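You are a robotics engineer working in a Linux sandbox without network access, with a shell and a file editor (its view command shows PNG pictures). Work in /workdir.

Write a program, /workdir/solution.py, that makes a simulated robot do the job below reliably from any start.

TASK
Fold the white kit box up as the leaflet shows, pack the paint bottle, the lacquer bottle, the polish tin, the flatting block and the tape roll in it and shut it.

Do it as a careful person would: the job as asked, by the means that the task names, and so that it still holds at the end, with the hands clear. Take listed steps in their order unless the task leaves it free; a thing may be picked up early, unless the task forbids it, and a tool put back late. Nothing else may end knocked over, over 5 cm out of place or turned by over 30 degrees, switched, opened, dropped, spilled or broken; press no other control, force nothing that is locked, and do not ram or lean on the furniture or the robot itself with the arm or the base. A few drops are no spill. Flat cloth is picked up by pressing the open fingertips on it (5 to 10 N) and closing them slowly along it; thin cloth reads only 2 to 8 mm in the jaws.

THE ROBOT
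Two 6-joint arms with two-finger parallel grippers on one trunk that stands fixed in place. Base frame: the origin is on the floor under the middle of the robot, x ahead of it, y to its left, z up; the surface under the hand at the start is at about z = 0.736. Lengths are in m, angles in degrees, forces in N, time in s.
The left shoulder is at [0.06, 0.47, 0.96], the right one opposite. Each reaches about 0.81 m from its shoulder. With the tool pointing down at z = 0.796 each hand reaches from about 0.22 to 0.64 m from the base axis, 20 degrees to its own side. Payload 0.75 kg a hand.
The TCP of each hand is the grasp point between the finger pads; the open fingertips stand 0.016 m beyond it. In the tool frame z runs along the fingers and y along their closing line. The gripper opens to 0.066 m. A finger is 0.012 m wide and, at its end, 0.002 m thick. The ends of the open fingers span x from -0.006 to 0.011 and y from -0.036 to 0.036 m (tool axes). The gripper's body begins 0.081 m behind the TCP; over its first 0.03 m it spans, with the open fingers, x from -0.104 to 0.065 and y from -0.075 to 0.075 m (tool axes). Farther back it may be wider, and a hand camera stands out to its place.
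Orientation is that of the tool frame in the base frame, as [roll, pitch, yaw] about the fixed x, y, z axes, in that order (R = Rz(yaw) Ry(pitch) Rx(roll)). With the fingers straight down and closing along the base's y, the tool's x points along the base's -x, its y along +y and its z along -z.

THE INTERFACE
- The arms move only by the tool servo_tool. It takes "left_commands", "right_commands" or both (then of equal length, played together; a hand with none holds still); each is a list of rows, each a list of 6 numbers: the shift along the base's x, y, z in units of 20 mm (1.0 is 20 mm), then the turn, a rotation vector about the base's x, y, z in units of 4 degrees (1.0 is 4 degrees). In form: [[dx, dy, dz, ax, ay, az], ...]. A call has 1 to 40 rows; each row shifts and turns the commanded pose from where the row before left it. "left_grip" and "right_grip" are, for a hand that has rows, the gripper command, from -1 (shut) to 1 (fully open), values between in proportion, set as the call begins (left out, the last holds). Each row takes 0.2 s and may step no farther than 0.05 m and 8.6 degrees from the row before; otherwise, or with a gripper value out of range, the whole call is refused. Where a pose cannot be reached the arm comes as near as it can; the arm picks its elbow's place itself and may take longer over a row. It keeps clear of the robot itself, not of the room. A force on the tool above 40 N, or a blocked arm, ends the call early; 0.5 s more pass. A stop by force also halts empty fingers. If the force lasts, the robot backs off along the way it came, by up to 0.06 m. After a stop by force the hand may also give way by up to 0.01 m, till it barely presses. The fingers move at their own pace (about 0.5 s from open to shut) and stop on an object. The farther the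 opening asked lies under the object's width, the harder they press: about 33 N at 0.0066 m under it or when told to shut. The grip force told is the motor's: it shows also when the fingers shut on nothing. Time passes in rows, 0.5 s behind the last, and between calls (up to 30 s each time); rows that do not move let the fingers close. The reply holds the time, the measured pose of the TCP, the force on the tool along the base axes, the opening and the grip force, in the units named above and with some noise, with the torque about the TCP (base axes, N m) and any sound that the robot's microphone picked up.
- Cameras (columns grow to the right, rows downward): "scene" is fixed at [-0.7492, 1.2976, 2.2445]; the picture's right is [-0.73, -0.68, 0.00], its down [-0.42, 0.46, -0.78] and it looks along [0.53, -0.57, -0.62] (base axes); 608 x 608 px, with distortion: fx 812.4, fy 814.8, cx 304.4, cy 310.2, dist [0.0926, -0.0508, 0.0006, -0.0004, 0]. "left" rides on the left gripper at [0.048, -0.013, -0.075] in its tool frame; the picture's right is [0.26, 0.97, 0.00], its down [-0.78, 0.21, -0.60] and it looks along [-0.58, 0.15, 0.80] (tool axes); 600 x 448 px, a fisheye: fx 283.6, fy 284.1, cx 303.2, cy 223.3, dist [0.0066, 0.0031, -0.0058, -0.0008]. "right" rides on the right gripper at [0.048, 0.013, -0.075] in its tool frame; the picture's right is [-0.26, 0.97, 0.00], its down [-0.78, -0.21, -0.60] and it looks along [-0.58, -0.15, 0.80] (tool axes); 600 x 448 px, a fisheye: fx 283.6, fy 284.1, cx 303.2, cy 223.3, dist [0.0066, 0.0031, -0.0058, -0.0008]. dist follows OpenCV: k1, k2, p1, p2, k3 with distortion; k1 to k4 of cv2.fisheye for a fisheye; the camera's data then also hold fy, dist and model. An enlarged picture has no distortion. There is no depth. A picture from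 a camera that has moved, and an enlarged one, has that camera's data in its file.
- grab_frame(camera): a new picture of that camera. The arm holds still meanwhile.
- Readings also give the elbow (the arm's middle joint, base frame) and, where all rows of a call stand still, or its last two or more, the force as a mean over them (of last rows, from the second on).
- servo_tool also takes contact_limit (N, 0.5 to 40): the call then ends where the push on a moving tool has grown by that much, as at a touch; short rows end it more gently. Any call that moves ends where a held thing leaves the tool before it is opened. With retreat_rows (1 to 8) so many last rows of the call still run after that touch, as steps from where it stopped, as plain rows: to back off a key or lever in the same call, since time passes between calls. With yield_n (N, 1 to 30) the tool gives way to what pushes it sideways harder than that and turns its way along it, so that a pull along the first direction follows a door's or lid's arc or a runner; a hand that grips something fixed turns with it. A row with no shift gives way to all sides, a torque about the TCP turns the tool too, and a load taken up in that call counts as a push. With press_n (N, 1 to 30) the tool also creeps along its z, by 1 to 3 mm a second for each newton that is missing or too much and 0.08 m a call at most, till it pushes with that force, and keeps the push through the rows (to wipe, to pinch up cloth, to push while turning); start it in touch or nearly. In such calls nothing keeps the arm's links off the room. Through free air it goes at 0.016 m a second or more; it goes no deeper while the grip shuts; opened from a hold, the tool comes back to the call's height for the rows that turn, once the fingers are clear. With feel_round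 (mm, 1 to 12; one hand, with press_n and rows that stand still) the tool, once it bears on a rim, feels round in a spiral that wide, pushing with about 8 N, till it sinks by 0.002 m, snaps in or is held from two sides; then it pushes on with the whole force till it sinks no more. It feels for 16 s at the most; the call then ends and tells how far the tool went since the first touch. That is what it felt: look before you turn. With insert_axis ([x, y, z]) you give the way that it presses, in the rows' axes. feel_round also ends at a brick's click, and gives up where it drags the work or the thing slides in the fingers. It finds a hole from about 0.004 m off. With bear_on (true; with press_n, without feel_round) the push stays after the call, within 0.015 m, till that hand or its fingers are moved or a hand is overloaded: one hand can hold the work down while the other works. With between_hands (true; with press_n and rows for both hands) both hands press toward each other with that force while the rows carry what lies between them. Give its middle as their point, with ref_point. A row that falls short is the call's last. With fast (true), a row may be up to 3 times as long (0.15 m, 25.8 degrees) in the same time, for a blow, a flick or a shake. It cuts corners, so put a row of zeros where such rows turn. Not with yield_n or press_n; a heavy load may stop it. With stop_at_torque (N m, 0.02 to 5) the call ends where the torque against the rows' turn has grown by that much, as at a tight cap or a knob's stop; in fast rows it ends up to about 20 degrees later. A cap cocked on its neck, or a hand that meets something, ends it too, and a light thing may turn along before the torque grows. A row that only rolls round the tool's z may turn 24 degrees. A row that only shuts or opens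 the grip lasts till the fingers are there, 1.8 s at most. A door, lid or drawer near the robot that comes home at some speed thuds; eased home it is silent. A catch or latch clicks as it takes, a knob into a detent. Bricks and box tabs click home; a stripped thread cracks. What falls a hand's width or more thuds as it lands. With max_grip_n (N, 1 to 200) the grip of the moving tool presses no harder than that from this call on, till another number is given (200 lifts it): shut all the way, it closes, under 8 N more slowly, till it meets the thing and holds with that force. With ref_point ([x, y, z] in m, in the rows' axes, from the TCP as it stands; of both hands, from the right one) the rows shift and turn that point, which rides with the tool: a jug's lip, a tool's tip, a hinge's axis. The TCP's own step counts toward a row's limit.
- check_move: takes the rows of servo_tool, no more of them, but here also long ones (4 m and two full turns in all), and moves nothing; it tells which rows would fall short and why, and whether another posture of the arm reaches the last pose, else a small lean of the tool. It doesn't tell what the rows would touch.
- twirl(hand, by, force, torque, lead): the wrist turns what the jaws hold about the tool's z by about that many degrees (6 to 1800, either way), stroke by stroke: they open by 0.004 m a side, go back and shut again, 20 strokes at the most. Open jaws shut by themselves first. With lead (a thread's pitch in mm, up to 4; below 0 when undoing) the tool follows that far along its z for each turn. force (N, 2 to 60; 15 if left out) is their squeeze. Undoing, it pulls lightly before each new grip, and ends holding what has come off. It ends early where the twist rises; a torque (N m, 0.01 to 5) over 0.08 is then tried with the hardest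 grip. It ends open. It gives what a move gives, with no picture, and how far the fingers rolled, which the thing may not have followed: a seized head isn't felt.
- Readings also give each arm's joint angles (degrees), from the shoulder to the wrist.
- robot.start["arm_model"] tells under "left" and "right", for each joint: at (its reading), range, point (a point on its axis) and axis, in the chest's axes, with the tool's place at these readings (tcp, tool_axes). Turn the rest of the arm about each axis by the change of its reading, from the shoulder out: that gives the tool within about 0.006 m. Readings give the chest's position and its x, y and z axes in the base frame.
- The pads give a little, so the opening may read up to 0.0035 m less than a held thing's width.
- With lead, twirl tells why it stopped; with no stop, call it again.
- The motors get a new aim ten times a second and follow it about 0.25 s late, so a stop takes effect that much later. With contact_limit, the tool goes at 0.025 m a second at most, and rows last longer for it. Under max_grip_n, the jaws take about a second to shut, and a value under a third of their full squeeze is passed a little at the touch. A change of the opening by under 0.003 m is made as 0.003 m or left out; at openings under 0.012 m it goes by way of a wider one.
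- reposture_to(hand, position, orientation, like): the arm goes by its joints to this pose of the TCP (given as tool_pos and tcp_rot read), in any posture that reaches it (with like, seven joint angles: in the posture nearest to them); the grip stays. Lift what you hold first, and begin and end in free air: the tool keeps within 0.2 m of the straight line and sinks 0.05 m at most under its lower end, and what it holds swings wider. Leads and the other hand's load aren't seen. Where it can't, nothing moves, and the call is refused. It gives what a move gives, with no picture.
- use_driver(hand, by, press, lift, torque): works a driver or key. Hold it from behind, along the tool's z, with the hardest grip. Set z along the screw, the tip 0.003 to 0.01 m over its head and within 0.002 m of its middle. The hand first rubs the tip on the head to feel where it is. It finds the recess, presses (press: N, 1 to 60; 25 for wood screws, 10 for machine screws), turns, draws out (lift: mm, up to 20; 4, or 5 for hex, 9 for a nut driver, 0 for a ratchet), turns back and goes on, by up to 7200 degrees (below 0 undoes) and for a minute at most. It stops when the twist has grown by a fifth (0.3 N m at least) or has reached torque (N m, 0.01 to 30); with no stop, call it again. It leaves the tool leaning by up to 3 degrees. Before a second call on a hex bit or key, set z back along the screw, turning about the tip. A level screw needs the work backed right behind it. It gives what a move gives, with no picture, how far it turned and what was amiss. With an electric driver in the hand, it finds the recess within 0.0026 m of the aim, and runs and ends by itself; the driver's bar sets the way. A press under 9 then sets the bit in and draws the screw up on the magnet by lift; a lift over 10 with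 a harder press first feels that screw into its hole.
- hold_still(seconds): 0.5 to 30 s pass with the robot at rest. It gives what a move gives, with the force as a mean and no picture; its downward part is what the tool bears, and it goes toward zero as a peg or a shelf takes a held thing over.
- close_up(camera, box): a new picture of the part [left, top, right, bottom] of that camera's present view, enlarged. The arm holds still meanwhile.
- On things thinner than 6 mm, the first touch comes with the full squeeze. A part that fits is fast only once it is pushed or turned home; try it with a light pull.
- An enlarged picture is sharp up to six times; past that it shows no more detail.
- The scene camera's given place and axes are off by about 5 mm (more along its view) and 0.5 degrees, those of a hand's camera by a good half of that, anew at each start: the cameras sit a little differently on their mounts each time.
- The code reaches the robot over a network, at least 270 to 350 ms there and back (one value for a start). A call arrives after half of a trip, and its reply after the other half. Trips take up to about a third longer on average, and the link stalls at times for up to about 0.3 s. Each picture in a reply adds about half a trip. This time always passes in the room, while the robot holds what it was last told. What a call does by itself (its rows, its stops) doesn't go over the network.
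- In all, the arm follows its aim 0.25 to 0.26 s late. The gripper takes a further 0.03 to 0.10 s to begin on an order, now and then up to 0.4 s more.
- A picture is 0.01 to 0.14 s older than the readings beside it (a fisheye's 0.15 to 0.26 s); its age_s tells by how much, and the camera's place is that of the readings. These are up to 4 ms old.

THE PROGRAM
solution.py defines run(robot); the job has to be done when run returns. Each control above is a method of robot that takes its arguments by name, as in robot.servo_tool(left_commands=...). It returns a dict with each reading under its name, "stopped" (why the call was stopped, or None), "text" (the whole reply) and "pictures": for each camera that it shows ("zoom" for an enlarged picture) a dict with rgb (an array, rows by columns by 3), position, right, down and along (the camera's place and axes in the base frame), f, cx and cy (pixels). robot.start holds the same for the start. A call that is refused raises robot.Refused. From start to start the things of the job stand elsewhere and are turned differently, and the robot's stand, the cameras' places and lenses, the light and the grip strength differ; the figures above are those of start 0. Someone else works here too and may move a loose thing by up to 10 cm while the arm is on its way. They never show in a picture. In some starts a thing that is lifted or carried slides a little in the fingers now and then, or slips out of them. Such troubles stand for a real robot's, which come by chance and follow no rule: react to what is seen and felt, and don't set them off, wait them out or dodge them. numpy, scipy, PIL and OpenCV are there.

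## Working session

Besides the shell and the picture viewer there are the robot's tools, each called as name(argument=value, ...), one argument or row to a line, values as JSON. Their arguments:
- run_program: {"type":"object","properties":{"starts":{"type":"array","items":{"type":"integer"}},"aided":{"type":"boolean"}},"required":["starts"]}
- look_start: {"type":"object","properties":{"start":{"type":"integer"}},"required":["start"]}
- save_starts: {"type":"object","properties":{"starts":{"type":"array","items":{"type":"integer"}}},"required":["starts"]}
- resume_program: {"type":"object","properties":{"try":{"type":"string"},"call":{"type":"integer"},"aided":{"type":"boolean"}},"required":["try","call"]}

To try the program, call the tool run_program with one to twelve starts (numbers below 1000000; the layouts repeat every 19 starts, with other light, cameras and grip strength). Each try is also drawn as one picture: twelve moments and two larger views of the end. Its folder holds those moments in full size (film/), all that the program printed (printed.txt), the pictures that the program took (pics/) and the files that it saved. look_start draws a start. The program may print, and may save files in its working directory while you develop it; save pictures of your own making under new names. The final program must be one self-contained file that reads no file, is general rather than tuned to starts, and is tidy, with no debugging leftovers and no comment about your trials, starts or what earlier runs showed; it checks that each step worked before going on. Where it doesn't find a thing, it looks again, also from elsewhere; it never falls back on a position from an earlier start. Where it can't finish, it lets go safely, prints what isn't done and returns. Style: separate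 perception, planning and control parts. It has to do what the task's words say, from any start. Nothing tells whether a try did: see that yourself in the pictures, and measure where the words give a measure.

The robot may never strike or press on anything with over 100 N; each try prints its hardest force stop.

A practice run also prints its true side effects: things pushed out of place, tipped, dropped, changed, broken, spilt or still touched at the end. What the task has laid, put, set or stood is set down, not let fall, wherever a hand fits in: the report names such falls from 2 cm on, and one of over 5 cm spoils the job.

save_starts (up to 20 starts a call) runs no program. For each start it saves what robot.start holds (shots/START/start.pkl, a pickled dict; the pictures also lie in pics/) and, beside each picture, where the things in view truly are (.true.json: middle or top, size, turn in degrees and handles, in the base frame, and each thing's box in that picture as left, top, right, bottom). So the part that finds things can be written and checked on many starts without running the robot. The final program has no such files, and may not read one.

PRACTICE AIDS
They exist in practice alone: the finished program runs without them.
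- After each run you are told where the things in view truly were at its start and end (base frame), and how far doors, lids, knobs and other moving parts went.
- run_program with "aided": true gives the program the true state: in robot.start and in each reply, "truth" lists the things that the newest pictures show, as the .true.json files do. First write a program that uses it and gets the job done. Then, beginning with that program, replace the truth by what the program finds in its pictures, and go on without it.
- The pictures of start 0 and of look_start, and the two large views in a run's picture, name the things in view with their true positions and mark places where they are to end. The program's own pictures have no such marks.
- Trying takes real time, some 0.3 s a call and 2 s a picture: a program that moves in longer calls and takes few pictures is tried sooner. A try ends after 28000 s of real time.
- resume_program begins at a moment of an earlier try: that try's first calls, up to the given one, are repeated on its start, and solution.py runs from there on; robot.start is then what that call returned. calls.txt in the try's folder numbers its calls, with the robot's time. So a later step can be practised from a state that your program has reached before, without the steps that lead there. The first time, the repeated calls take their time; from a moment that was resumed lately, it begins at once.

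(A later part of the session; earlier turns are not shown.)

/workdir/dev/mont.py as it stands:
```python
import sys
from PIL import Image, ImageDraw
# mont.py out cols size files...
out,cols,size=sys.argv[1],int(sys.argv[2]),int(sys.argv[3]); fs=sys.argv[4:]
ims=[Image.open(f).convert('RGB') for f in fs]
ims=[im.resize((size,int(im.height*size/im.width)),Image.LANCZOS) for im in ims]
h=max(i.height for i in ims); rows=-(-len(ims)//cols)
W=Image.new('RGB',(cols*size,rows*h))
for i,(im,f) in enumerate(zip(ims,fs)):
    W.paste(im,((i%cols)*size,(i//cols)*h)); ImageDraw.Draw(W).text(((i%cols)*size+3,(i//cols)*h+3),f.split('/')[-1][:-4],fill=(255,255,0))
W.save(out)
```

View /tmp/m.png

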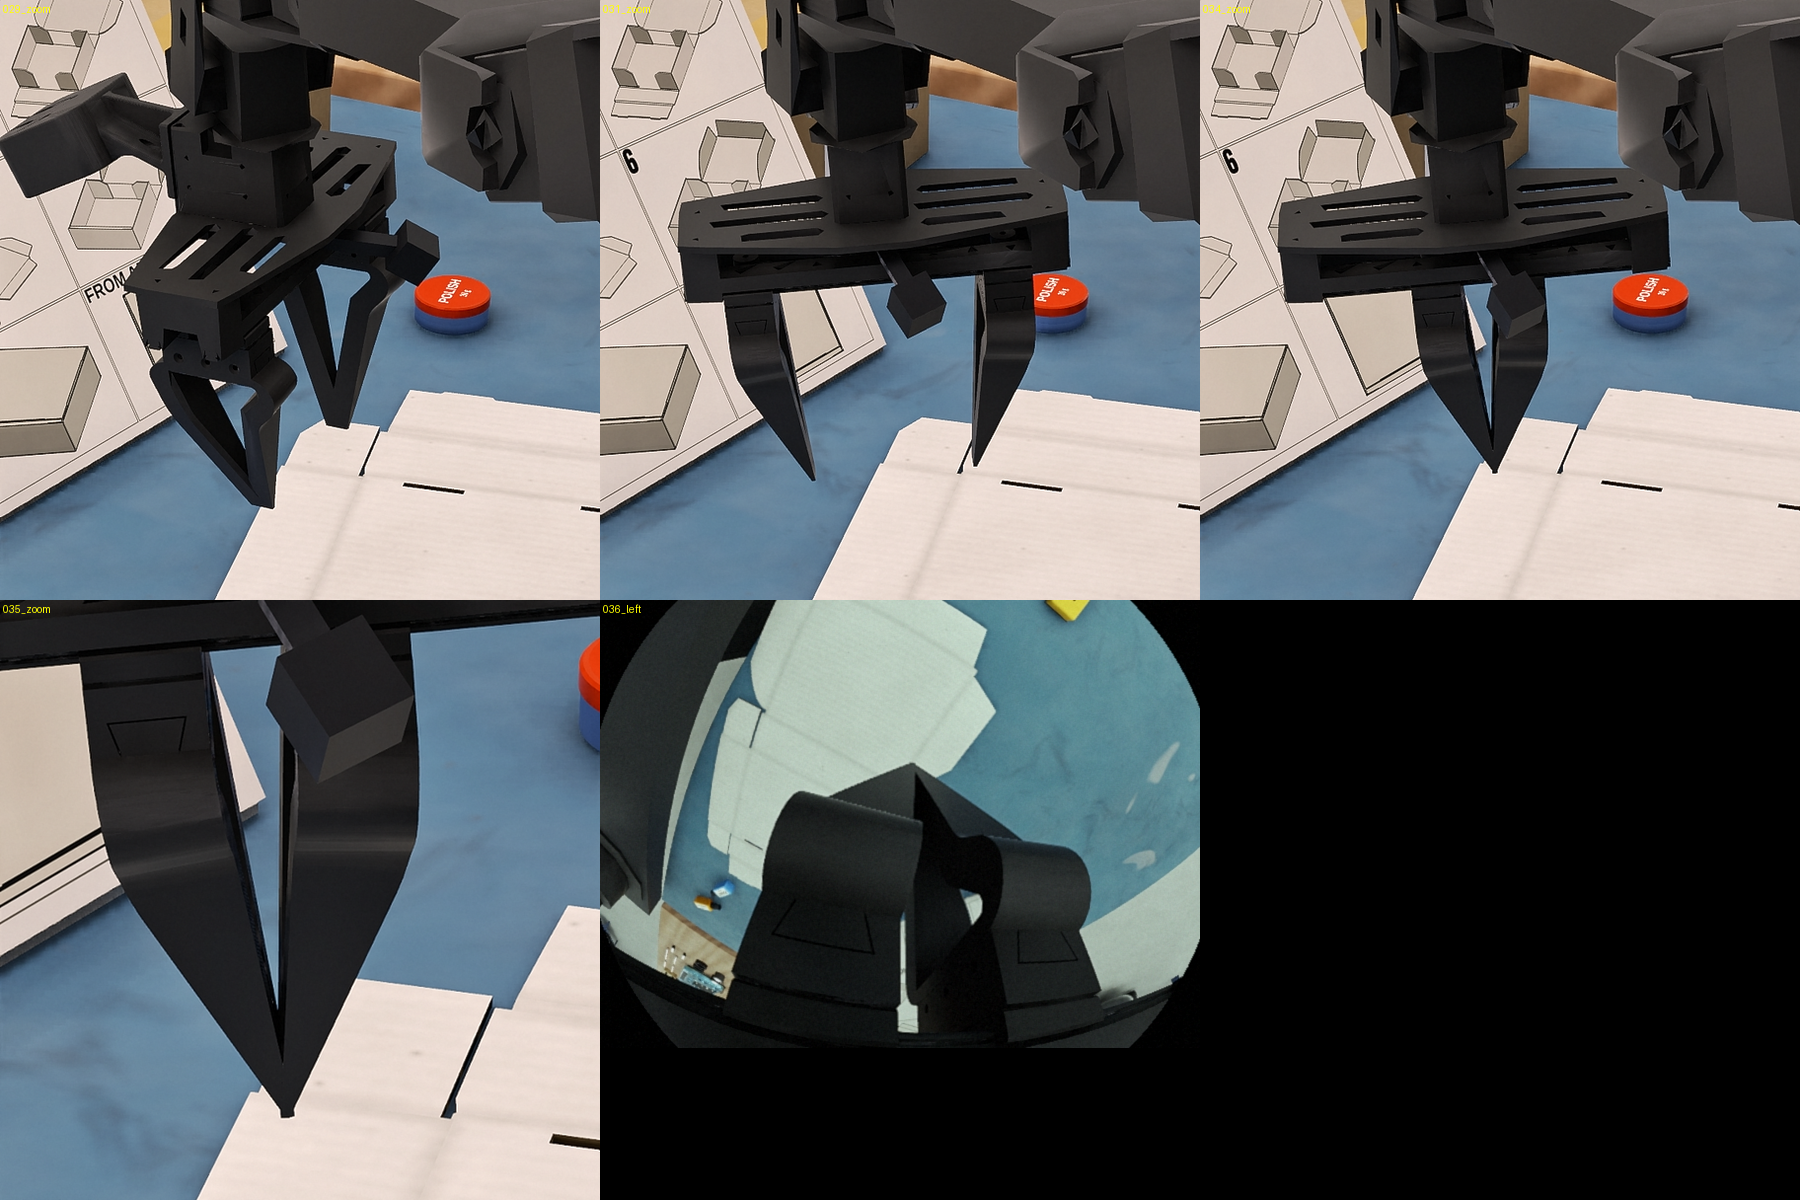

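```bash
cd /workdir
cat > dev/lib0.py <<'EOF'
import numpy as np, pickle, time
from scipy.spatial.transform import Rotation as Ro
def unit(v):
    v=np.asarray(v,float); return v/np.linalg.norm(v)
def frame(z,x):
    z=unit(z); x=np.asarray(x,float); x=unit(x-z*(x@z)); return np.stack([x,np.cross(z,x),z],1)
def rot(axis,deg): return Ro.from_rotvec(unit(axis)*np.radians(deg)).as_matrix()
TIP=np.array([0.003,0,0.016])
class Dev:
    def __init__(s,robot):
        s.robot=robot; s.r=robot.start; s.log=[]; s.f=open('log.txt','w'); s.truth={}
        s.cmd={h:s.pose(h) for h in('left','right')}
        s.note(robot.start,'start')
    def say(s,*a): print(*a,file=s.f,flush=True)
    def pose(s,h): return np.array(s.r[h+'_tool_pos']),Ro.from_euler('xyz',s.r[h+'_tcp_rot'],degrees=True).as_matrix()
    def note(s,r,tag):
        if 'left_tool_pos' in r: s.r=r
        s.fresh=[t['name'] for t in r.get('truth',[])]
        for t in r.get('truth',[]): s.truth[t['name']]=t
        s.log.append(dict(tag=tag,reply={k:v for k,v in r.items() if k!='pictures'},last={k:v for k,v in s.r.items() if k not in('pictures','truth','text')},cmd=dict(s.cmd),pics=r.get('pictures')))
        return r
    def save(s): pickle.dump(s.log,open('log.pkl','wb'))
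    def angles(s):
        b=s.truth['white kit box']
        return ' '.join('%s=%.0f'%(''.join(w[0] for w in n[14:].split()) if n[14:]!='lid' else 'lid',s.truth[n]['now']) for n in sorted(s.fresh) if 'now' in s.truth[n] and abs(s.truth[n]['now'])>=0.5)+' box %s %s %s'%(b['centre'],b['yaw'],b['tilt'])
    def go(s,tag='',speed=0.15,pause=0,**kw):
        rows={}
        for h in('left','right'):
            if h in kw:
                way=kw.pop(h); way=way if isinstance(way,list) else [way]; rr=[]
                for p,R in way:
                    p0,R0=s.cmd[h]; t0=p0+R0@TIP
                    rv=Ro.from_matrix(R@R0.T).as_rotvec()
                    n=max(1,int(np.ceil(max(np.linalg.norm(p-t0)/(speed*.2),np.degrees(np.linalg.norm(rv))/8))))
                    for i in range(1,n+1):
                        Ri=Ro.from_rotvec(rv*i/n).as_matrix()@R0; pi=t0+(p-t0)*i/n-Ri@TIP
                        rr.append([float(x) for x in list((pi-s.cmd[h][0])/.02)+list(np.degrees(rv)/n/4)]); s.cmd[h]=(pi,Ri)
                rows[h]=rr
            elif h+'_grip' in kw: rows[h]=[]
        n=max(1,max(len(v) for v in rows.values())+pause)
        for h in rows: rows[h]+= [[0.]*6]*(n-len(rows[h]))
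        for k in range(0,n,40):
            r=s.note(s.robot.servo_tool(**{h+'_commands':v[k:k+40] for h,v in rows.items()},**kw),tag)
            if r['stopped']:
                s.say('STOP',r['stopped'])
                for h in rows: s.cmd[h]=s.pose(h)
                break
        o=''
        for h in rows:
            p,R=s.pose(h); o+=' %s tip%s err%s F%s w%.1f'%(h[0],np.round(s.tobox(p+R@TIP),1),np.round(s.B[1].T@(p-s.cmd[h][0])*1e3,1),r[h+'_ft_force'],r[h+'_width']*1e3)
        extra=[l for l in r['text'].split('\n') if not l.startswith(('left','right','chest','time'))]
        s.say('%d %s'%(len(s.log)-1,tag),o,'|',s.angles(),extra or '')
        return r
    def setbox(s):
        b=s.truth['white kit box']; s.B=(np.array(b['centre']),rot([0,0,1],b['yaw']))
    def tobox(s,p): return s.B[1].T@(p-s.B[0])*1e3
    def W(s,p,R): return s.B[0]+s.B[1]@np.array(p,float)/1e3, s.B[1]@R
    def grab(s,c): return s.note(s.robot.grab_frame(camera=c),'grab')['pictures'][c]
    def zoom(s,p,half=0.15,c=None):
        c=c or s.scene; q=s.W(p,np.eye(3))[0]-c['position']; z=q@c['along']
        x=q@c['right']/z*c['f']+c['cx']; y=q@c['down']/z*c['f']+c['cy']; h=min(300,half/z*c['f'])
        x=np.clip(x,h,607-h); y=np.clip(y,h,607-h)
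        return s.note(s.robot.close_up(camera='scene',box=[int(x-h),int(y-h),int(x+h),int(y+h)]),'zoom')['pictures']['zoom']
EOF
cat > solution.py <<'EOF'
import sys; sys.path.insert(0,'/workdir/dev')
from lib0 import *
def run(robot):
    d=Dev(robot); d.scene=robot.start['pictures']['scene']; d.setbox(); W=d.W
    try:
        d.zoom([30,0,0],.17)
        RL=frame([0.3,-0.6,-0.8],[-0.4,1,0])
        RR=frame([0,0.35,-1],[0,-1,0])
        d.go('up',left=W([-10,40,60],RL),right=W([165,-20,100],RR),left_grip=-1,right_grip=-1)
        d.grab('left'); d.grab('right')
        for z in (20,10,5,0,-5,-10): d.go('Ldown',left=W([-10,40,z],RL),speed=.05)
        RR=rot([0,1,0],25)@RR
        d.say(robot.check_move(right_commands=[[0,0,-5,0,6,0]])['text'])
        RR=rot([0,1,0],20)@frame([0,0.9,-1],[0,-1,0])
        d.go('r',right=W([165,-40,50],RR))
        for z in (20,10,5,0,-5,-10): d.go('Rdown',right=W([165,-40,z],RR),speed=.05)
        d.zoom([80,0,0],.15); d.grab('right')
        for u in (155,150,145,140,135,130): d.go('in',right=W([u,-40,-7],RR),speed=.05)
        for z in (0,5,10,15,20,25): d.go('lift',right=W([130,-40,z],RR),speed=.05)
        d.zoom([80,0,0],.15); d.grab('right')
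        for u in (120,140,110,140,100,140,90,140,80,140,70,140,60,140): d.go('fold',right=W([u,-40,25],RR),speed=.05)
        d.zoom([80,0,0],.15)
        for i in range(3): d.note(robot.hold_still(seconds=5),'hold'); d.say(d.angles())
    finally: d.save()
EOF
```

```text
(no output)
```

run_program(
  starts=[6],
  aided=true,
)

```text
start 6: the program ran to its end; ended at 82 s after 52 calls; force stops 0; side effects: kit box is still touched; picture: runs/004_start6/film.png
truly, at the start (base frame, m): white kit box middle [0.39, -0.05, 0.742], turned 0.0 degrees; paint bottle middle [0.35, -0.336, 0.751], turned -85.0 degrees; white kit box inside top [0.39, -0.049, 0.743], turned 0.0 degrees; lacquer bottle middle [0.384, -0.455, 0.751], turned -91.0 degrees; polish tin middle [0.49, -0.34, 0.75], turned 131.0 degrees; flatting block middle [0.283, 0.336, 0.75], turned -37.0 degrees; tape roll middle [0.444, 0.369, 0.749], turned 100.0 degrees; white kit box back wall middle [0.39, 0.062, 0.742], turned to -0.0 degrees (shut 90.0, open 0.0); white kit box left back ear middle [0.268, 0.062, 0.742], turned to 0.0 degrees (shut 90.0, open 0.0); white kit box lid middle [0.39, 0.169, 0.742], turned to 0.0 degrees (shut 90.0, open 0.0); white kit box left lid wing middle [0.279, 0.172, 0.742], turned to 0.0 degrees (shut 90.0, open 0.0); white kit box left side middle [0.268, -0.05, 0.742], turned to 0.0 degrees (shut 90.0, open 0.0); white kit box right back ear middle [0.512, 0.061, 0.742], turned to 0.0 degrees (shut 90.0, open 0.0); white kit box right lid wing middle [0.502, 0.172, 0.742], turned to 0.0 degrees (shut 90.0, open 0.0); white kit box left front ear middle [0.268, -0.163, 0.742], turned to -0.0 degrees (shut 90.0, open 0.0); white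 kit box right side middle [0.512, -0.05, 0.742], turned to 0.0 degrees (shut 90.0, open 0.0)
truly, at the end (base frame, m): white kit box middle [0.393, -0.055, 0.742], turned 0.0 degrees; paint bottle middle [0.35, -0.336, 0.751], turned -85.0 degrees; white kit box inside top [0.393, -0.054, 0.743], turned 0.0 degrees; lacquer bottle middle [0.384, -0.455, 0.751], turned -91.0 degrees; polish tin middle [0.49, -0.34, 0.75], turned 131.0 degrees; flatting block middle [0.283, 0.336, 0.75], turned -37.0 degrees; tape roll middle [0.444, 0.369, 0.749], turned 100.0 degrees; white kit box right side middle [0.516, -0.056, 0.742], turned to 0.0 degrees (shut 90.0, open 0.0); white kit box back wall middle [0.394, 0.057, 0.742], turned to 0.0 degrees (shut 90.0, open 0.0); white kit box right front ear middle [0.515, -0.168, 0.742], turned to 0.0 degrees (shut 90.0, open 0.0); white kit box left side middle [0.271, -0.055, 0.742], turned to 0.0 degrees (shut 90.0, open 0.0); white kit box left back ear middle [0.272, 0.057, 0.742], turned to 0.0 degrees (shut 90.0, open 0.0); white kit box front wall middle [0.393, -0.168, 0.742], turned to -0.0 degrees (shut 90.0, open 0.0); white kit box right back ear middle [0.516, 0.056, 0.742], turned to 0.1 degrees (shut 90.0, open 0.0); white kit box wall top middle [0.393, -0.197, 0.742], turned to -0.0 degrees (shut 90.0, open 0.0); white kit box lid middle [0.394, 0.164, 0.742], turned to -0.0 degrees (shut 90.0, open 0.0)
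truly, parts that move: white kit box back wall turns from 90 (shut) to 0 (open) degrees: -0 at the start, -0 to -0 on the way, 0 at the end; white kit box left back ear turns from 90 (shut) to 0 (open) degrees: 0 at the start, 0 to 0 on the way, 0 at the end; white kit box lid turns from 90 (shut) to 0 (open) degrees: 0 at the start, 0 to 0 on the way, -0 at the end; white kit box left lid wing turns from 90 (shut) to 0 (open) degrees: 0 at the start, 0 to 0 on the way, 0 at the end; white kit box left side turns from 90 (shut) to 0 (open) degrees: 0 at the start, 0 to 0 on the way, 0 at the end; white kit box right back ear turns from 90 (shut) to 0 (open) degrees: 0 at the start, 0 to 0.1 on the way, 0.1 at the end; white kit box right lid wing turns from 90 (shut) to 0 (open) degrees: 0 at the start, 0 to 0 on the way, 0 at the end; white kit box left front ear turns from 90 (shut) to 0 (open) degrees: -0 at the start, -0 to -0 on the way, 0 at the end
```

```bash
cd /workdir; cut -c1-200 runs/004_start6/log.txt | head -32; python3 dev/mont.py /tmp/m.png 3 500 $(ls runs/004_start6/pics/*.png | tail -n +5 | head -6)
```

```text
2 up  l tip[-13.4  38.5  68.2] err[-3.  -1.2  8.1] F[0.8, -1.4, 4.0] w0.0 r tip[159.4 -21.2  96.6] err[-5.1 -1.1 -3.4] F[-21.0, -12.8, -1.5] w0.0 |  box [0.39, -0.05, 0.742] 0.0 0 
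5 Ldown  l tip[-12.8  40.3  27.3] err[-2.4  0.6  7.2] F[-0.3, 0.8, 4.1] w0.0 |  box [0.39, -0.05, 0.742] 0.0 0 
6 Ldown  l tip[-13.8  42.   15.2] err[-3.3  2.2  5.2] F[-4.7, 5.7, 8.1] w0.0 |  box [0.39, -0.05, 0.742] 0.0 0 
7 Ldown  l tip[-14.5  42.1   9.4] err[-4.   2.3  4.4] F[-5.9, 7.1, 7.8] w0.0 |  box [0.39, -0.05, 0.742] 0.0 0 
8 Ldown  l tip[-13.4  40.8   9.6] err[-3.   1.1  9.5] F[-5.2, 8.1, 11.3] w0.0 |  box [0.391, -0.051, 0.742] 0.0 0 
9 Ldown  l tip[-12.   38.8   9.5] err[-1.7 -0.8 14.3] F[-6.4, 8.0, 13.9] w0.0 |  box [0.392, -0.053, 0.742] 0.0 0 
10 Ldown  l tip[-10.8  37.4   9.7] err[-0.5 -2.1 19.5] F[-6.1, 10.0, 17.3] w0.0 |  box [0.393, -0.055, 0.742] 0.0 0 
right hand would fall short: row 1 (row 1: joint 2 at its end (1 is at the shoulder); short by 0.088 m and 21.0 degrees; no clear posture reaches the last pose from here; it does with the tool turned 
11 r  r tip[161.1 -38.7  57. ] err[-4.1  1.9  7.4] F[4.4, 2.5, 4.4] w0.0 |  box [0.393, -0.055, 0.742] 0.0 0 
12 Rdown  r tip[157.8 -40.6  34.6] err[-7.4 -0.1 14.9] F[7.2, 2.7, 3.0] w0.0 |  box [0.393, -0.055, 0.742] 0.0 0 
13 Rdown  r tip[157.2 -41.7  26.3] err[-8.  -1.2 16.6] F[5.3, 2.2, 3.8] w0.0 |  box [0.393, -0.055, 0.742] 0.0 0 
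14 Rdown  r tip[157.2 -41.7  26.3] err[-8.  -1.2 21.6] F[5.4, 3.5, 3.6] w0.0 |  box [0.393, -0.055, 0.742] 0.0 0 
15 Rdown  r tip[154.  -43.3  13.8] err[-11.2  -2.9  14. ] F[22.4, 7.4, 2.9] w0.0 |  box [0.393, -0.055, 0.742] 0.0 0 
16 Rdown  r tip[154.1 -43.3  13.6] err[-11.1  -3.   18.8] F[20.7, 6.1, 5.9] w0.0 |  box [0.393, -0.055, 0.742] 0.0 0 
17 Rdown  r tip[154.1 -43.3  13.6] err[-11.1  -3.   23.8] F[19.8, 6.1, 6.8] w0.0 |  box [0.393, -0.055, 0.742] 0.0 0 
20 in  r tip[149.3 -45.7  14. ] err[-6.2 -5.5 21.2] F[26.1, 10.1, 0.9] w0.0 |  box [0.393, -0.055, 0.742] 0.0 0 
21 in  r tip[145.5 -46.9  14.1] err[-5.  -6.7 21.3] F[25.8, 9.6, 0.7] w0.0 |  box [0.393, -0.055, 0.742] 0.0 0 
22 in  r tip[141.3 -47.6  13.9] err[-4.2 -7.4 21.1] F[25.4, 8.5, 0.6] w0.0 |  box [0.393, -0.055, 0.742] 0.0 0 
23 in  r tip[136.6 -48.   13.9] err[-3.9 -7.8 21.1] F[23.8, 7.8, 0.7] w0.0 |  box [0.393, -0.055, 0.742] 0.0 0 
24 in  r tip[132.  -48.3  13.7] err[-3.5 -8.1 20.9] F[24.4, 7.7, -0.2] w0.0 |  box [0.393, -0.055, 0.742] 0.0 0 
25 in  r tip[128.4 -48.1  14. ] err[-2.1 -7.9 21.2] F[23.1, 7.8, 0.9] w0.0 |  box [0.393, -0.055, 0.742] 0.0 0 
26 lift  r tip[124.5 -48.1  13.6] err[-5.9 -7.8 13.8] F[18.8, 6.3, -2.0] w0.0 |  box [0.393, -0.055, 0.742] 0.0 0 
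27 lift  r tip[122.  -48.   13.7] err[-8.3 -7.6  9. ] F[19.2, 7.0, -4.6] w0.0 |  box [0.393, -0.055, 0.742] 0.0 0 
28 lift  r tip[119.6 -48.3  13.7] err[-10.6  -7.8   4. ] F[19.4, 7.9, -8.1] w0.0 |  box [0.393, -0.055, 0.742] 0.0 0 
29 lift  r tip[116.8 -47.7  14.9] err[-13.2  -7.2   0.2] F[18.9, 8.7, -7.9] w0.0 |  box [0.393, -0.055, 0.742] 0.0 0 
30 lift  r tip[116.3 -47.6  18.8] err[-13.7  -7.   -0.9] F[15.3, 6.3, -7.9] w0.0 |  box [0.393, -0.055, 0.742] 0.0 0 
31 lift  r tip[116.7 -46.9  24.4] err[-13.3  -6.3  -0.3] F[19.3, 9.9, -7.5] w0.0 |  box [0.393, -0.055, 0.742] 0.0 0 
34 fold  r tip[105.2 -47.9  25.5] err[-14.7  -7.2   0.8] F[20.3, 8.6, -7.6] w0.0 |  box [0.393, -0.055, 0.742] 0.0 0 
35 fold  r tip[128.1 -42.6  47.7] err[-12.2  -2.2  23. ] F[-19.9, -8.5, 4.3] w0.0 |  box [0.393, -0.055, 0.742] 0.0 0 
36 fold  r tip[ 95.1 -48.4  25.8] err[-14.8  -7.7   1.1] F[18.9, 7.3, -7.3] w0.0 |  box [0.393, -0.055, 0.742] 0.0 0 
37 fold  r tip[127.2 -43.   48. ] err[-13.1  -2.6  23.3] F[-20.3, -8.2, 3.2] w0.0 |  box [0.393, -0.055, 0.742] 0.0 0 
38 fold  r tip[ 85.7 -48.8  26.2] err[-14.2  -8.1   1.5] F[17.7, 7.4, -7.4] w0.0 |  box [0.393, -0.055, 0.742] 0.0 0 
```

View /tmp/m.png

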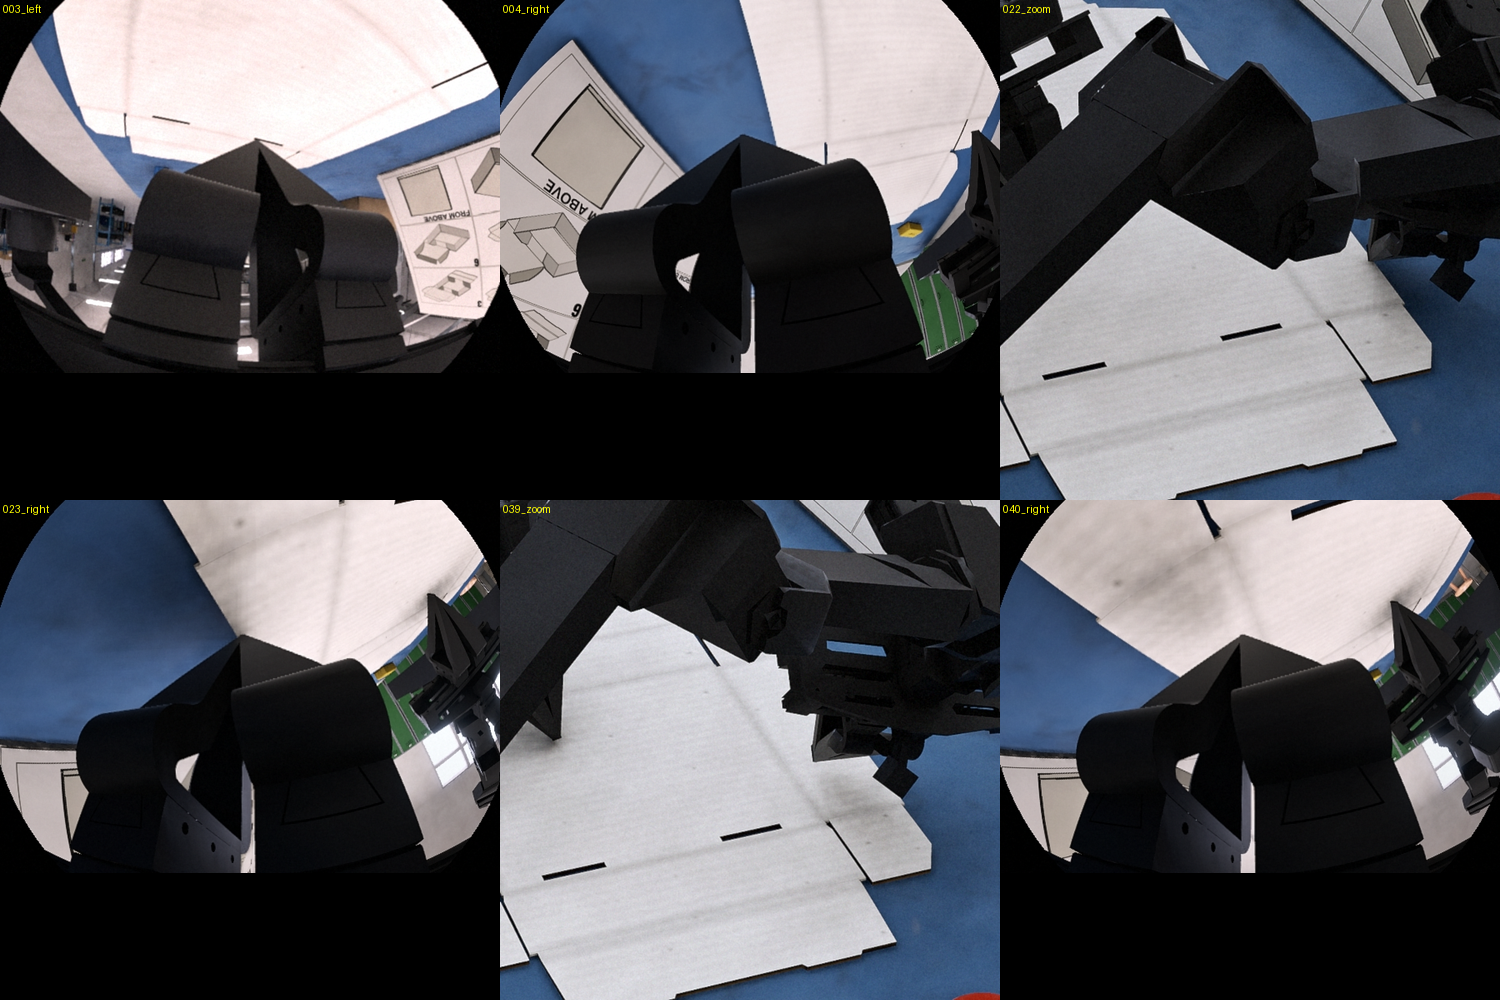

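```bash
cd /workdir; cat > dev/kin.py <<'EOF'
import numpy as np
from scipy.spatial.transform import Rotation as Ro
SH={'left':np.array([.06,.47,.96]),'right':np.array([.06,-.47,.96])}
SG={'left':np.array([-1,1,1,-1,1,-1.]),'right':np.ones(6)}
LO=np.radians([-175,-104,2,-175,-105,-175]); HI=np.radians([175,70,178,175,126,175])
A,B,F,T=.05955,.3,.3,.19974
def Rx(a): c,s=np.cos(a),np.sin(a); return np.array([[1,0,0],[0,c,-s],[0,s,c]])
def Ry(a): c,s=np.cos(a),np.sin(a); return np.array([[c,0,s],[0,1,0],[-s,0,c]])
def Rz(a): c,s=np.cos(a),np.sin(a); return np.array([[c,-s,0],[s,c,0],[0,0,1]])
def qread(r,h): return np.radians(np.delete(r[h+'_joint angles'],2))*SG[h]
def chain(h,q):
    R1=Rz(q[0]); R2=R1@Ry(q[1]); e=SH[h]+R2@[A,0,B]; R3=R2@Ry(q[2]-np.pi/2); w=e+R3[:,0]*F
    R4=R3@Rx(q[3]); R5=R4@Ry(q[4]); R=R5@Rx(q[5])@Ry(np.pi/2)
    return w+R[:,2]*T,R,np.array([SH[h],SH[h],e,w,w,w]),np.array([R1[:,2],R1[:,1],R1[:,1],R3[:,0],R4[:,1],R5[:,0]])
def fk(h,q): return chain(h,q)[:2]
def jac(h,q):
    p,R,o,a=chain(h,q); return np.vstack([np.cross(a,p-o).T,a.T])
def ik(h,p,R,near=None):
    w=p-R[:,2]*T-SH[h]; q1=np.arctan2(w[1],w[0]); r=np.hypot(w[0],w[1]); U=np.hypot(A,B); D=np.hypot(r,w[2])
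    c=(U*U+D*D-F*F)/(2*U*D)
    if c>1: return None
    el=np.arctan2(w[2],r)+np.arccos(c); q2=np.pi/2-el-np.arctan2(A,B)
    pitch=np.arctan2(U*np.sin(el)-w[2],r-U*np.cos(el)); q3=pitch-q2+np.pi/2
    M=(Rz(q1)@Ry(pitch)).T@R@Ry(-np.pi/2)
    q5=np.arccos(np.clip(M[0,0],-1,1)); q4=np.arctan2(M[1,0],-M[2,0]); q6=np.arctan2(M[0,1],M[0,2])
    q=np.array([q1,q2,q3,q4,q5,q6])
    if near is not None:
        alt=q.copy(); alt[3]-=np.pi*np.sign(q4); alt[4]*=-1; alt[5]-=np.pi*np.sign(q6)
        if np.abs(alt-near).sum()<np.abs(q-near).sum(): q=alt
    return q
EOF
cat > solution.py <<'EOF'
import sys; sys.path.insert(0,'/workdir/dev')
from lib0 import *
import kin
def run(robot):
    d=Dev(robot); d.scene=robot.start['pictures']['scene']; d.setbox(); W=d.W
    rng=np.random.default_rng(0)
    def P(h,q):
        p,R=kin.fk(h,np.radians(q)*kin.SG[h]); return p+R@TIP,R
    try:
        q0=np.array([30,30,70,0,70,30.])
        def go(q,**k): d.go('id',left=P('left',q),right=P('right',q),**k)
        go(q0,pause=3)
        for j in range(6):
            for a in (6,0,-6,0):
                q=q0.copy(); q[j]+=a; go(q,pause=3)
        for i in range(30):
            q=q0+rng.uniform(-1,1,6)*[12,12,12,35,25,60]
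            if P('right',q)[0][2]<.82 or P('right',q)[0][0]>.56: continue
            go(q); go(q,pause=3)
    finally: d.save()
EOF
```

```text
(no output)
```

run_program(
  starts=[6,15],
  aided=true,
)

```text
start 6: the program ran to its end; ended at 145 s after 71 calls; force stops 0; side effects: none; picture: runs/005_start6/film.png
truly, at the start (base frame, m): white kit box middle [0.39, -0.05, 0.742], turned 0.0 degrees; paint bottle middle [0.35, -0.336, 0.751], turned -85.0 degrees; white kit box inside top [0.39, -0.049, 0.743], turned 0.0 degrees; lacquer bottle middle [0.384, -0.455, 0.751], turned -91.0 degrees; polish tin middle [0.49, -0.34, 0.75], turned 131.0 degrees; flatting block middle [0.283, 0.336, 0.75], turned -37.0 degrees; tape roll middle [0.444, 0.369, 0.749], turned 100.0 degrees; white kit box back wall middle [0.39, 0.062, 0.742], turned to -0.0 degrees (shut 90.0, open 0.0); white kit box left back ear middle [0.268, 0.062, 0.742], turned to 0.0 degrees (shut 90.0, open 0.0); white kit box lid middle [0.39, 0.169, 0.742], turned to 0.0 degrees (shut 90.0, open 0.0); white kit box left lid wing middle [0.279, 0.172, 0.742], turned to 0.0 degrees (shut 90.0, open 0.0); white kit box left side middle [0.268, -0.05, 0.742], turned to 0.0 degrees (shut 90.0, open 0.0); white kit box right back ear middle [0.512, 0.061, 0.742], turned to 0.0 degrees (shut 90.0, open 0.0); white kit box right lid wing middle [0.502, 0.172, 0.742], turned to 0.0 degrees (shut 90.0, open 0.0); white kit box left front ear middle [0.268, -0.163, 0.742], turned to -0.0 degrees (shut 90.0, open 0.0); white kit box right side middle [0.512, -0.05, 0.742], turned to 0.0 degrees (shut 90.0, open 0.0)
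truly, at the end (base frame, m): white kit box middle [0.39, -0.05, 0.742], turned 0.0 degrees; paint bottle middle [0.35, -0.336, 0.751], turned -85.0 degrees; white kit box inside top [0.39, -0.049, 0.743], turned 0.0 degrees; lacquer bottle middle [0.384, -0.455, 0.751], turned -91.0 degrees; polish tin middle [0.49, -0.34, 0.75], turned 131.0 degrees; flatting block middle [0.283, 0.336, 0.75], turned -37.0 degrees; tape roll middle [0.444, 0.369, 0.749], turned 100.0 degrees; white kit box front wall middle [0.39, -0.163, 0.742], turned to -0.0 degrees (shut 90.0, open 0.0); white kit box back wall middle [0.39, 0.062, 0.742], turned to -0.0 degrees (shut 90.0, open 0.0); white kit box left back ear middle [0.268, 0.062, 0.742], turned to 0.0 degrees (shut 90.0, open 0.0); white kit box left front ear middle [0.268, -0.163, 0.742], turned to -0.0 degrees (shut 90.0, open 0.0); white kit box left side middle [0.268, -0.05, 0.742], turned to 0.0 degrees (shut 90.0, open 0.0); white kit box lid middle [0.39, 0.169, 0.742], turned to 0.0 degrees (shut 90.0, open 0.0); white kit box left lid wing middle [0.279, 0.172, 0.742], turned to 0.0 degrees (shut 90.0, open 0.0); white kit box wall top middle [0.39, -0.191, 0.742], turned to -0.0 degrees (shut 90.0, open 0.0); white kit box inner wall middle [0.39, -0.22, 0.742], turned to -0.0 degrees (shut 90.0, open 0.0)
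truly, parts that move: white kit box back wall turns from 90 (shut) to 0 (open) degrees: -0 at the start, -0 to -0 on the way, -0 at the end; white kit box left back ear turns from 90 (shut) to 0 (open) degrees: 0 at the start, 0 to 0 on the way, 0 at the end; white kit box lid turns from 90 (shut) to 0 (open) degrees: 0 at the start, 0 to 0 on the way, 0 at the end; white kit box left lid wing turns from 90 (shut) to 0 (open) degrees: 0 at the start, 0 to 0 on the way, 0 at the end; white kit box left side turns from 90 (shut) to 0 (open) degrees: 0 at the start, 0 to 0 on the way, 0 at the end; white kit box right back ear turns from 90 (shut) to 0 (open) degrees: 0 at the start, 0 to 0 on the way, 0 at the end; white kit box right lid wing turns from 90 (shut) to 0 (open) degrees: 0 at the start, 0 to 0 on the way, 0 at the end; white kit box left front ear turns from 90 (shut) to 0 (open) degrees: -0 at the start, -0 to -0 on the way, -0 at the end

start 15: the program ran to its end; ended at 142 s after 71 calls; force stops 0; side effects: none; picture: runs/005_start15/film.png
truly, at the start (base frame, m): white kit box middle [0.523, -0.022, 0.751], turned 9.0 degrees; paint bottle middle [0.422, -0.35, 0.761], turned -122.0 degrees; white kit box inside top [0.522, -0.021, 0.753], turned 9.0 degrees; lacquer bottle middle [0.568, -0.415, 0.761], turned 169.0 degrees; polish tin middle [0.625, -0.28, 0.76], turned -45.0 degrees; flatting block middle [0.531, 0.389, 0.76], turned 123.0 degrees; tape roll middle [0.643, 0.414, 0.759], turned 48.0 degrees; white kit box left lid wing middle [0.378, 0.181, 0.751], turned to 0.0 degrees (shut 90.0, open 0.0); white kit box left back ear middle [0.385, 0.07, 0.751], turned to 0.0 degrees (shut 90.0, open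 0.0); white kit box lid middle [0.489, 0.195, 0.751], turned to -0.0 degrees (shut 90.0, open 0.0); white kit box inner wall middle [0.548, -0.19, 0.751], turned to -0.0 degrees (shut 90.0, open 0.0); white kit box back wall middle [0.506, 0.089, 0.751], turned to -0.0 degrees (shut 90.0, open 0.0); white kit box left front ear middle [0.419, -0.152, 0.751], turned to -0.0 degrees (shut 90.0, open 0.0); white kit box lid flap middle [0.474, 0.296, 0.751], turned to 0.0 degrees (shut 90.0, open 0.0); white kit box wall top middle [0.544, -0.162, 0.751], turned to -0.0 degrees (shut 90.0, open 0.0); white kit box front wall middle [0.54, -0.133, 0.751], turned to -0.0 degrees (shut 90.0, open 0.0)
truly, at the end (base frame, m): white kit box middle [0.523, -0.022, 0.751], turned 9.0 degrees; paint bottle middle [0.422, -0.35, 0.761], turned -122.0 degrees; white kit box inside top [0.522, -0.021, 0.753], turned 9.0 degrees; lacquer bottle middle [0.568, -0.415, 0.761], turned 169.0 degrees; polish tin middle [0.625, -0.28, 0.76], turned -45.0 degrees; flatting block middle [0.531, 0.389, 0.76], turned 123.0 degrees; tape roll middle [0.643, 0.414, 0.759], turned 48.0 degrees; white kit box left back ear middle [0.385, 0.07, 0.751], turned to 0.0 degrees (shut 90.0, open 0.0); white kit box left lid wing middle [0.378, 0.181, 0.751], turned to 0.0 degrees (shut 90.0, open 0.0); white kit box left side middle [0.402, -0.041, 0.751], turned to 0.0 degrees (shut 90.0, open 0.0); white kit box left front ear middle [0.419, -0.152, 0.751], turned to -0.0 degrees (shut 90.0, open 0.0); white kit box back wall middle [0.506, 0.089, 0.751], turned to -0.0 degrees (shut 90.0, open 0.0); white kit box lid middle [0.489, 0.195, 0.751], turned to -0.0 degrees (shut 90.0, open 0.0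); white kit box front wall middle [0.54, -0.133, 0.751], turned to -0.0 degrees (shut 90.0, open 0.0); white kit box wall top middle [0.544, -0.162, 0.751], turned to -0.0 degrees (shut 90.0, open 0.0); white kit box inner wall middle [0.548, -0.19, 0.751], turned to -0.0 degrees (shut 90.0, open 0.0)
truly, parts that move: white kit box left lid wing turns from 90 (shut) to 0 (open) degrees: 0 at the start, 0 to 0 on the way, 0 at the end; white kit box left back ear turns from 90 (shut) to 0 (open) degrees: 0 at the start, 0 to 0 on the way, 0 at the end; white kit box lid turns from 90 (shut) to 0 (open) degrees: -0 at the start, -0 to -0 on the way, -0 at the end; white kit box inner wall turns from 90 (shut) to 0 (open) degrees: -0 at the start, -0 to -0 on the way, -0 at the end; white kit box back wall turns from 90 (shut) to 0 (open) degrees: -0 at the start, -0 to -0 on the way, -0 at the end; white kit box left front ear turns from 90 (shut) to 0 (open) degrees: -0 at the start, -0 to -0 on the way, -0 at the end; white kit box lid flap turns from 90 (shut) to 0 (open) degrees: 0 at the start, 0 to 0 on the way, 0 at the end; white kit box wall top turns from 90 (shut) to 0 (open) degrees: -0 at the start, -0 to -0 on the way, -0 at the end
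```

```bash
cd /workdir; cat > dev/id.py <<'EOF'
import pickle,sys,numpy as np
sys.path.insert(0,'dev'); import kin
from scipy.spatial.transform import Rotation as Ro
np.set_printoptions(precision=2,suppress=True,linewidth=200)
for run in ('005_start6','005_start15'):
  L=pickle.load(open(f'runs/{run}/log.pkl','rb'))
  for h in('right','left'):
    E=[];DQ=[];TAU=[]
    for i,l in enumerate(L):
        r=l['reply']; q=kin.qread(r,h); p,R=kin.fk(h,q); Rm=Ro.from_euler('xyz',r[h+'_tcp_rot'],degrees=True).as_matrix()
        E.append(np.r_[(p-r[h+'_tool_pos'])*1e3,np.degrees(Ro.from_matrix(R@Rm.T).as_rotvec())])
        qc=kin.ik(h,*l['cmd'][h],q); qm=kin.ik(h,np.array(r[h+'_tool_pos']),Rm,q)
        tau=kin.jac(h,q).T@np.r_[r.get(h+'_mean force',r[h+'_ft_force']),r[h+'_moment']]
        DQ.append(qm-qc);TAU.append(tau)
        if run=='005_start6' and h=='right' and i<38: print(i,np.degrees(q),np.degrees(qm-qc),tau)
    print(run,h,np.mean(E,0),np.std(E,0)); DQ=np.array(DQ);TAU=np.array(TAU)
    print('  kp',[np.round(np.polyfit(DQ[:,j],TAU[:,j],1),2).tolist() for j in range(6)],'dq p5/p95',np.degrees(np.percentile(DQ,8,0)),np.degrees(np.percentile(DQ,92,0)),'tau',np.percentile(TAU,8,0),np.percentile(TAU,92,0))
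EOF
python3 dev/id.py
```

```text
0 [49.9  5.7 83.3  0.2 91.7 49.9] [0. 0. 0. 0. 0. 0.] [-0.09 -0.06 -0.19 -0.07 -0.11 -0.04]
1 [29.9 29.  71.6  0.4 69.8 29.9] [-0.05 -1.01  1.53  0.38 -0.21 -0.02] [ 0.26  1.48  4.82  0.02  3.49 -0.03]
2 [35.5 29.1 71.5  0.5 69.6 29.5] [-0.5  -0.99  1.51  0.57 -0.4  -0.45] [ 0.07  1.46  4.82 -0.05  3.17 -0.01]
3 [29.9 29.2 71.3  0.6 69.6 29.4] [-0.15 -0.88  1.36  0.55 -0.44 -0.6 ] [0.03 1.24 3.93 0.01 2.42 0.04]
4 [23.9 29.3 71.2  0.3 69.6 29.6] [-0.05 -0.74  1.18  0.27 -0.4  -0.31] [ 0.25  0.88  3.38  0.01  2.18 -0.03]
5 [29.8 29.2 71.7  0.2 69.  29.7] [-0.21 -0.81  1.68  0.23 -1.04 -0.17] [-0.12 -0.41  0.39  0.08  0.35  0.03]
6 [29.9 35.1 71.7  0.3 69.1 29.8] [-0.1  -0.89  1.75  0.26 -1.03 -0.16] [-0.37  1.39  4.36 -0.08  2.91  0.  ]
7 [30.1 31.9 71.3  0.4 69.3 30. ] [ 0.07  1.83  1.36  0.32 -0.79  0.15] [-0.17  3.52  2.3  -0.02  0.13 -0.01]
8 [30.  25.7 71.2  0.4 69.5 30. ] [ 0.03  1.65  1.22  0.3  -0.49  0.12] [-0.04  2.57  0.4  -0.11 -0.94 -0.04]
9 [30.1 28.9 71.2  0.3 69.5 30. ] [ 0.04 -1.07  1.16  0.32 -0.45  0.04] [-0.   -1.52 -0.56  0.08  0.37  0.03]
10 [30.  29.1 76.6  0.4 69.5 30. ] [ 0.05 -0.92  0.7   0.34 -0.6   0.05] [ 0.19 -2.18 -1.87  0.11 -0.41  0.03]
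11 [30.  29.2 72.   0.4 69.3 29.9] [-0.01 -0.88  2.08  0.42 -0.81 -0.  ] [0.22 1.62 4.44 0.12 3.08 0.06]
12 [29.9 29.2 65.6  0.5 69.2 29.8] [-0.13 -0.8   1.59  0.49 -0.69 -0.15] [0.46 1.48 4.81 0.12 3.39 0.02]
13 [29.9 29.2 71.1  0.6 69.3 29.8] [-0.11 -0.85  1.12  0.53 -0.73 -0.19] [ 0.29 -1.45 -0.59  0.07 -0.06 -0.01]
14 [29.9 29.3 71.1  6.3 69.6 29.8] [-0.09 -0.76  1.16  0.25 -0.55 -0.08] [ 0.39  0.89  3.61 -0.16  2.35 -0.04]
15 [29.9 29.3 71.1  0.7 69.7 29.8] [-0.09 -0.71  1.11  0.61 -0.33 -0.15] [ 0.09  1.19  4.05  0.07  2.79 -0.01]
16 [29.9 29.3 71.1 -5.4 69.7 29.7] [-0.11 -0.76  1.16  0.63 -0.34 -0.21] [-0.35  1.27  3.83  0.14  2.45  0.03]
17 [29.9 29.3 71.1  0.2 69.5 29.8] [-0.12 -0.68  1.05  0.23 -0.54 -0.19] [-0.01 -1.11 -0.64 -0.12  0.19 -0.06]
18 [29.9 29.3 70.9  0.5 75.8 29.8] [-0.07 -0.71  0.91  0.44 -0.26 -0.13] [0.08 1.58 4.95 0.09 3.13 0.03]
19 [29.9 29.3 70.9  0.6 70.2 29.8] [-0.07 -0.76  1.03  0.54  0.07 -0.18] [0.26 0.93 4.05 0.16 3.16 0.03]
20 [29.8 29.3 70.9  0.6 63.8 29.6] [-0.21 -0.69  0.89  0.6  -0.23 -0.43] [ 0.5  -0.27  1.51  0.07  1.55  0.  ]
21 [29.8 29.3 70.9  0.6 69.6 29.5] [-0.2  -0.67  0.91  0.49 -0.42 -0.34] [0.39 1.   3.65 0.09 2.33 0.01]
22 [29.8 29.3 70.9  0.3 69.6 35.4] [-0.19 -0.64  0.85  0.31 -0.39 -0.51] [ 0.06 -0.11  1.54  0.12  1.23  0.01]
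23 [29.8 29.3 70.9  0.4 69.7 29.6] [-0.2  -0.7   0.96  0.39 -0.4  -0.31] [ 0.07  0.86  3.58 -0.06  2.31  0.03]
24 [29.8 29.3 70.9  0.5 69.7 24. ] [-0.23 -0.68  0.92  0.51 -0.33 -0.03] [-0.18 -0.94  0.09  0.03  0.64  0.06]
25 [29.8 29.3 70.9  0.4 69.7 29.6] [-0.2  -0.69  0.97  0.41 -0.41 -0.42] [ 0.04  0.57  3.16  0.07  2.15 -0.02]
26 [ 33.4  24.3  60.2 -33.7  85.1  79.4] [ 0.18 -0.15  1.24  0.03 -0.59 -0.09] [-2.14  1.77  3.97  0.46  2.66 -0.03]
27 [ 33.5  24.3  60.  -33.9  85.3  79.5] [ 0.23 -0.17  1.1  -0.19 -0.45  0.03] [-1.83  1.94  4.25  0.67  2.84  0.  ]
28 [ 32.1  34.9  72.2  30.8  85.7 -29.3] [-0.4  -0.72  1.32  0.38 -0.25  0.43] [ 1.48  1.11  4.71 -0.87  3.15  0.03]
29 [ 32.2  35.   72.1  31.   85.9 -29.4] [-0.42 -0.53  1.09  0.59  0.04  0.24] [ 1.56  1.12  4.55 -0.77  2.99  0.06]
30 [ 38.1  20.   76.1 -21.7  87.8  34. ] [-0.47  1.18  0.6   0.96 -0.37 -0.94] [-0.72  2.75  2.2   0.36  0.   -0.02]
31 [ 38.2  20.   76.  -22.   87.9  34.2] [-0.4   1.19  0.49  0.7  -0.26 -0.74] [-0.38  2.72  2.31  0.53  0.13 -0.  ]
32 [32.9 26.3 82.1 33.1 79.2 48.8] [ 0.16 -0.9   0.27 -0.53 -0.15  0.84] [ 0.11 -2.21 -1.76  0.62  0.06  0.02]
33 [32.9 26.3 82.2 33.2 79.2 48.8] [ 0.19 -0.92  0.31 -0.52 -0.18  0.84] [-0.11 -2.07 -1.82  0.48 -0.08 -0.  ]
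34 [34.3 26.8 62.4 16.6 71.8  7.2] [-0.24 -0.45  1.1   1.05  0.48  0.12] [ 0.92  2.06  4.94 -0.15  3.64  0.04]
35 [34.3 26.8 62.3 16.6 71.7  7.2] [-0.25 -0.48  1.05  1.06  0.4  -0.03] [ 1.1   1.83  4.99 -0.08  3.8   0.08]
36 [32.3 26.9 67.7 27.1 56.5 44.7] [ 0.04  0.81  0.33 -0.27  0.1   0.01] [-0.28 -0.98 -2.99  0.3  -1.81 -0.07]
37 [32.3 26.9 67.7 27.1 56.5 44.9] [ 0.03  0.82  0.32 -0.25  0.12  0.14] [-0.48 -0.76 -2.66  0.25 -1.62 -0.05]
005_start6 right [-0.08  0.01 -0.01 -0.    0.04  0.05] [0.24 0.24 0.29 0.05 0.06 0.05]
  kp [[-10.44, 0.2], [19.99, 0.44], [184.81, -1.62], [-3.65, -0.04], [-87.43, 0.38], [0.26, -0.0]] dq p5/p95 [-0.52 -1.1  -0.27 -0.72 -0.83 -0.87] [0.25 1.86 1.78 1.1  0.64 0.4 ] tau [-0.63 -2.01 -4.62 -0.57 -3.32 -0.06] [1.57 2.39 4.96 0.42 3.57 0.06]
005_start6 left [-0.09 -0.02  0.04  0.    0.04 -0.04] [0.19 0.31 0.33 0.06 0.05 0.05]
  kp [[9.11, -0.18], [19.05, 0.29], [162.77, -0.14], [-3.19, 0.02], [-86.69, 0.58], [-0.66, 0.01]] dq p5/p95 [-0.35 -1.27 -0.92 -1.42 -0.61 -0.66] [0.65 1.75 1.26 0.72 1.04 1.21] tau [-1.36 -1.71 -4.28 -0.36 -3.16 -0.04] [0.83 2.32 4.61 0.51 3.36 0.07]
005_start15 right [-0.04 -0.04 -0.02 -0.    0.04  0.03] [0.2  0.27 0.33 0.05 0.05 0.05]
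  kp [[-34.27, 0.26], [25.24, 0.18], [231.63, -0.35], [-7.03, -0.08], [-22.74, 0.39], [-0.56, -0.01]] dq p5/p95 [-0.33 -0.75 -0.56 -1.16 -0.41 -0.66] [0.47 1.72 0.79 0.66 0.61 1.1 ] tau [-0.6  -1.97 -4.56 -0.54 -3.47 -0.06] [1.5  2.65 5.   0.4  3.58 0.04]
005_start15 left [-0.06  0.01 -0.04  0.01  0.03 -0.04] [0.23 0.27 0.38 0.05 0.06 0.05]
  kp [[-33.75, -0.14], [36.6, -0.02], [240.94, -0.37], [-6.95, 0.01], [-119.92, 0.37], [-0.66, 0.0]] dq p5/p95 [-0.41 -0.89 -0.75 -1.   -0.51 -0.87] [0.52 1.95 1.04 0.86 0.77 0.82] tau [-1.43 -2.13 -4.52 -0.48 -3.32 -0.05] [0.62 2.86 5.15 0.57 3.58 0.05]
```

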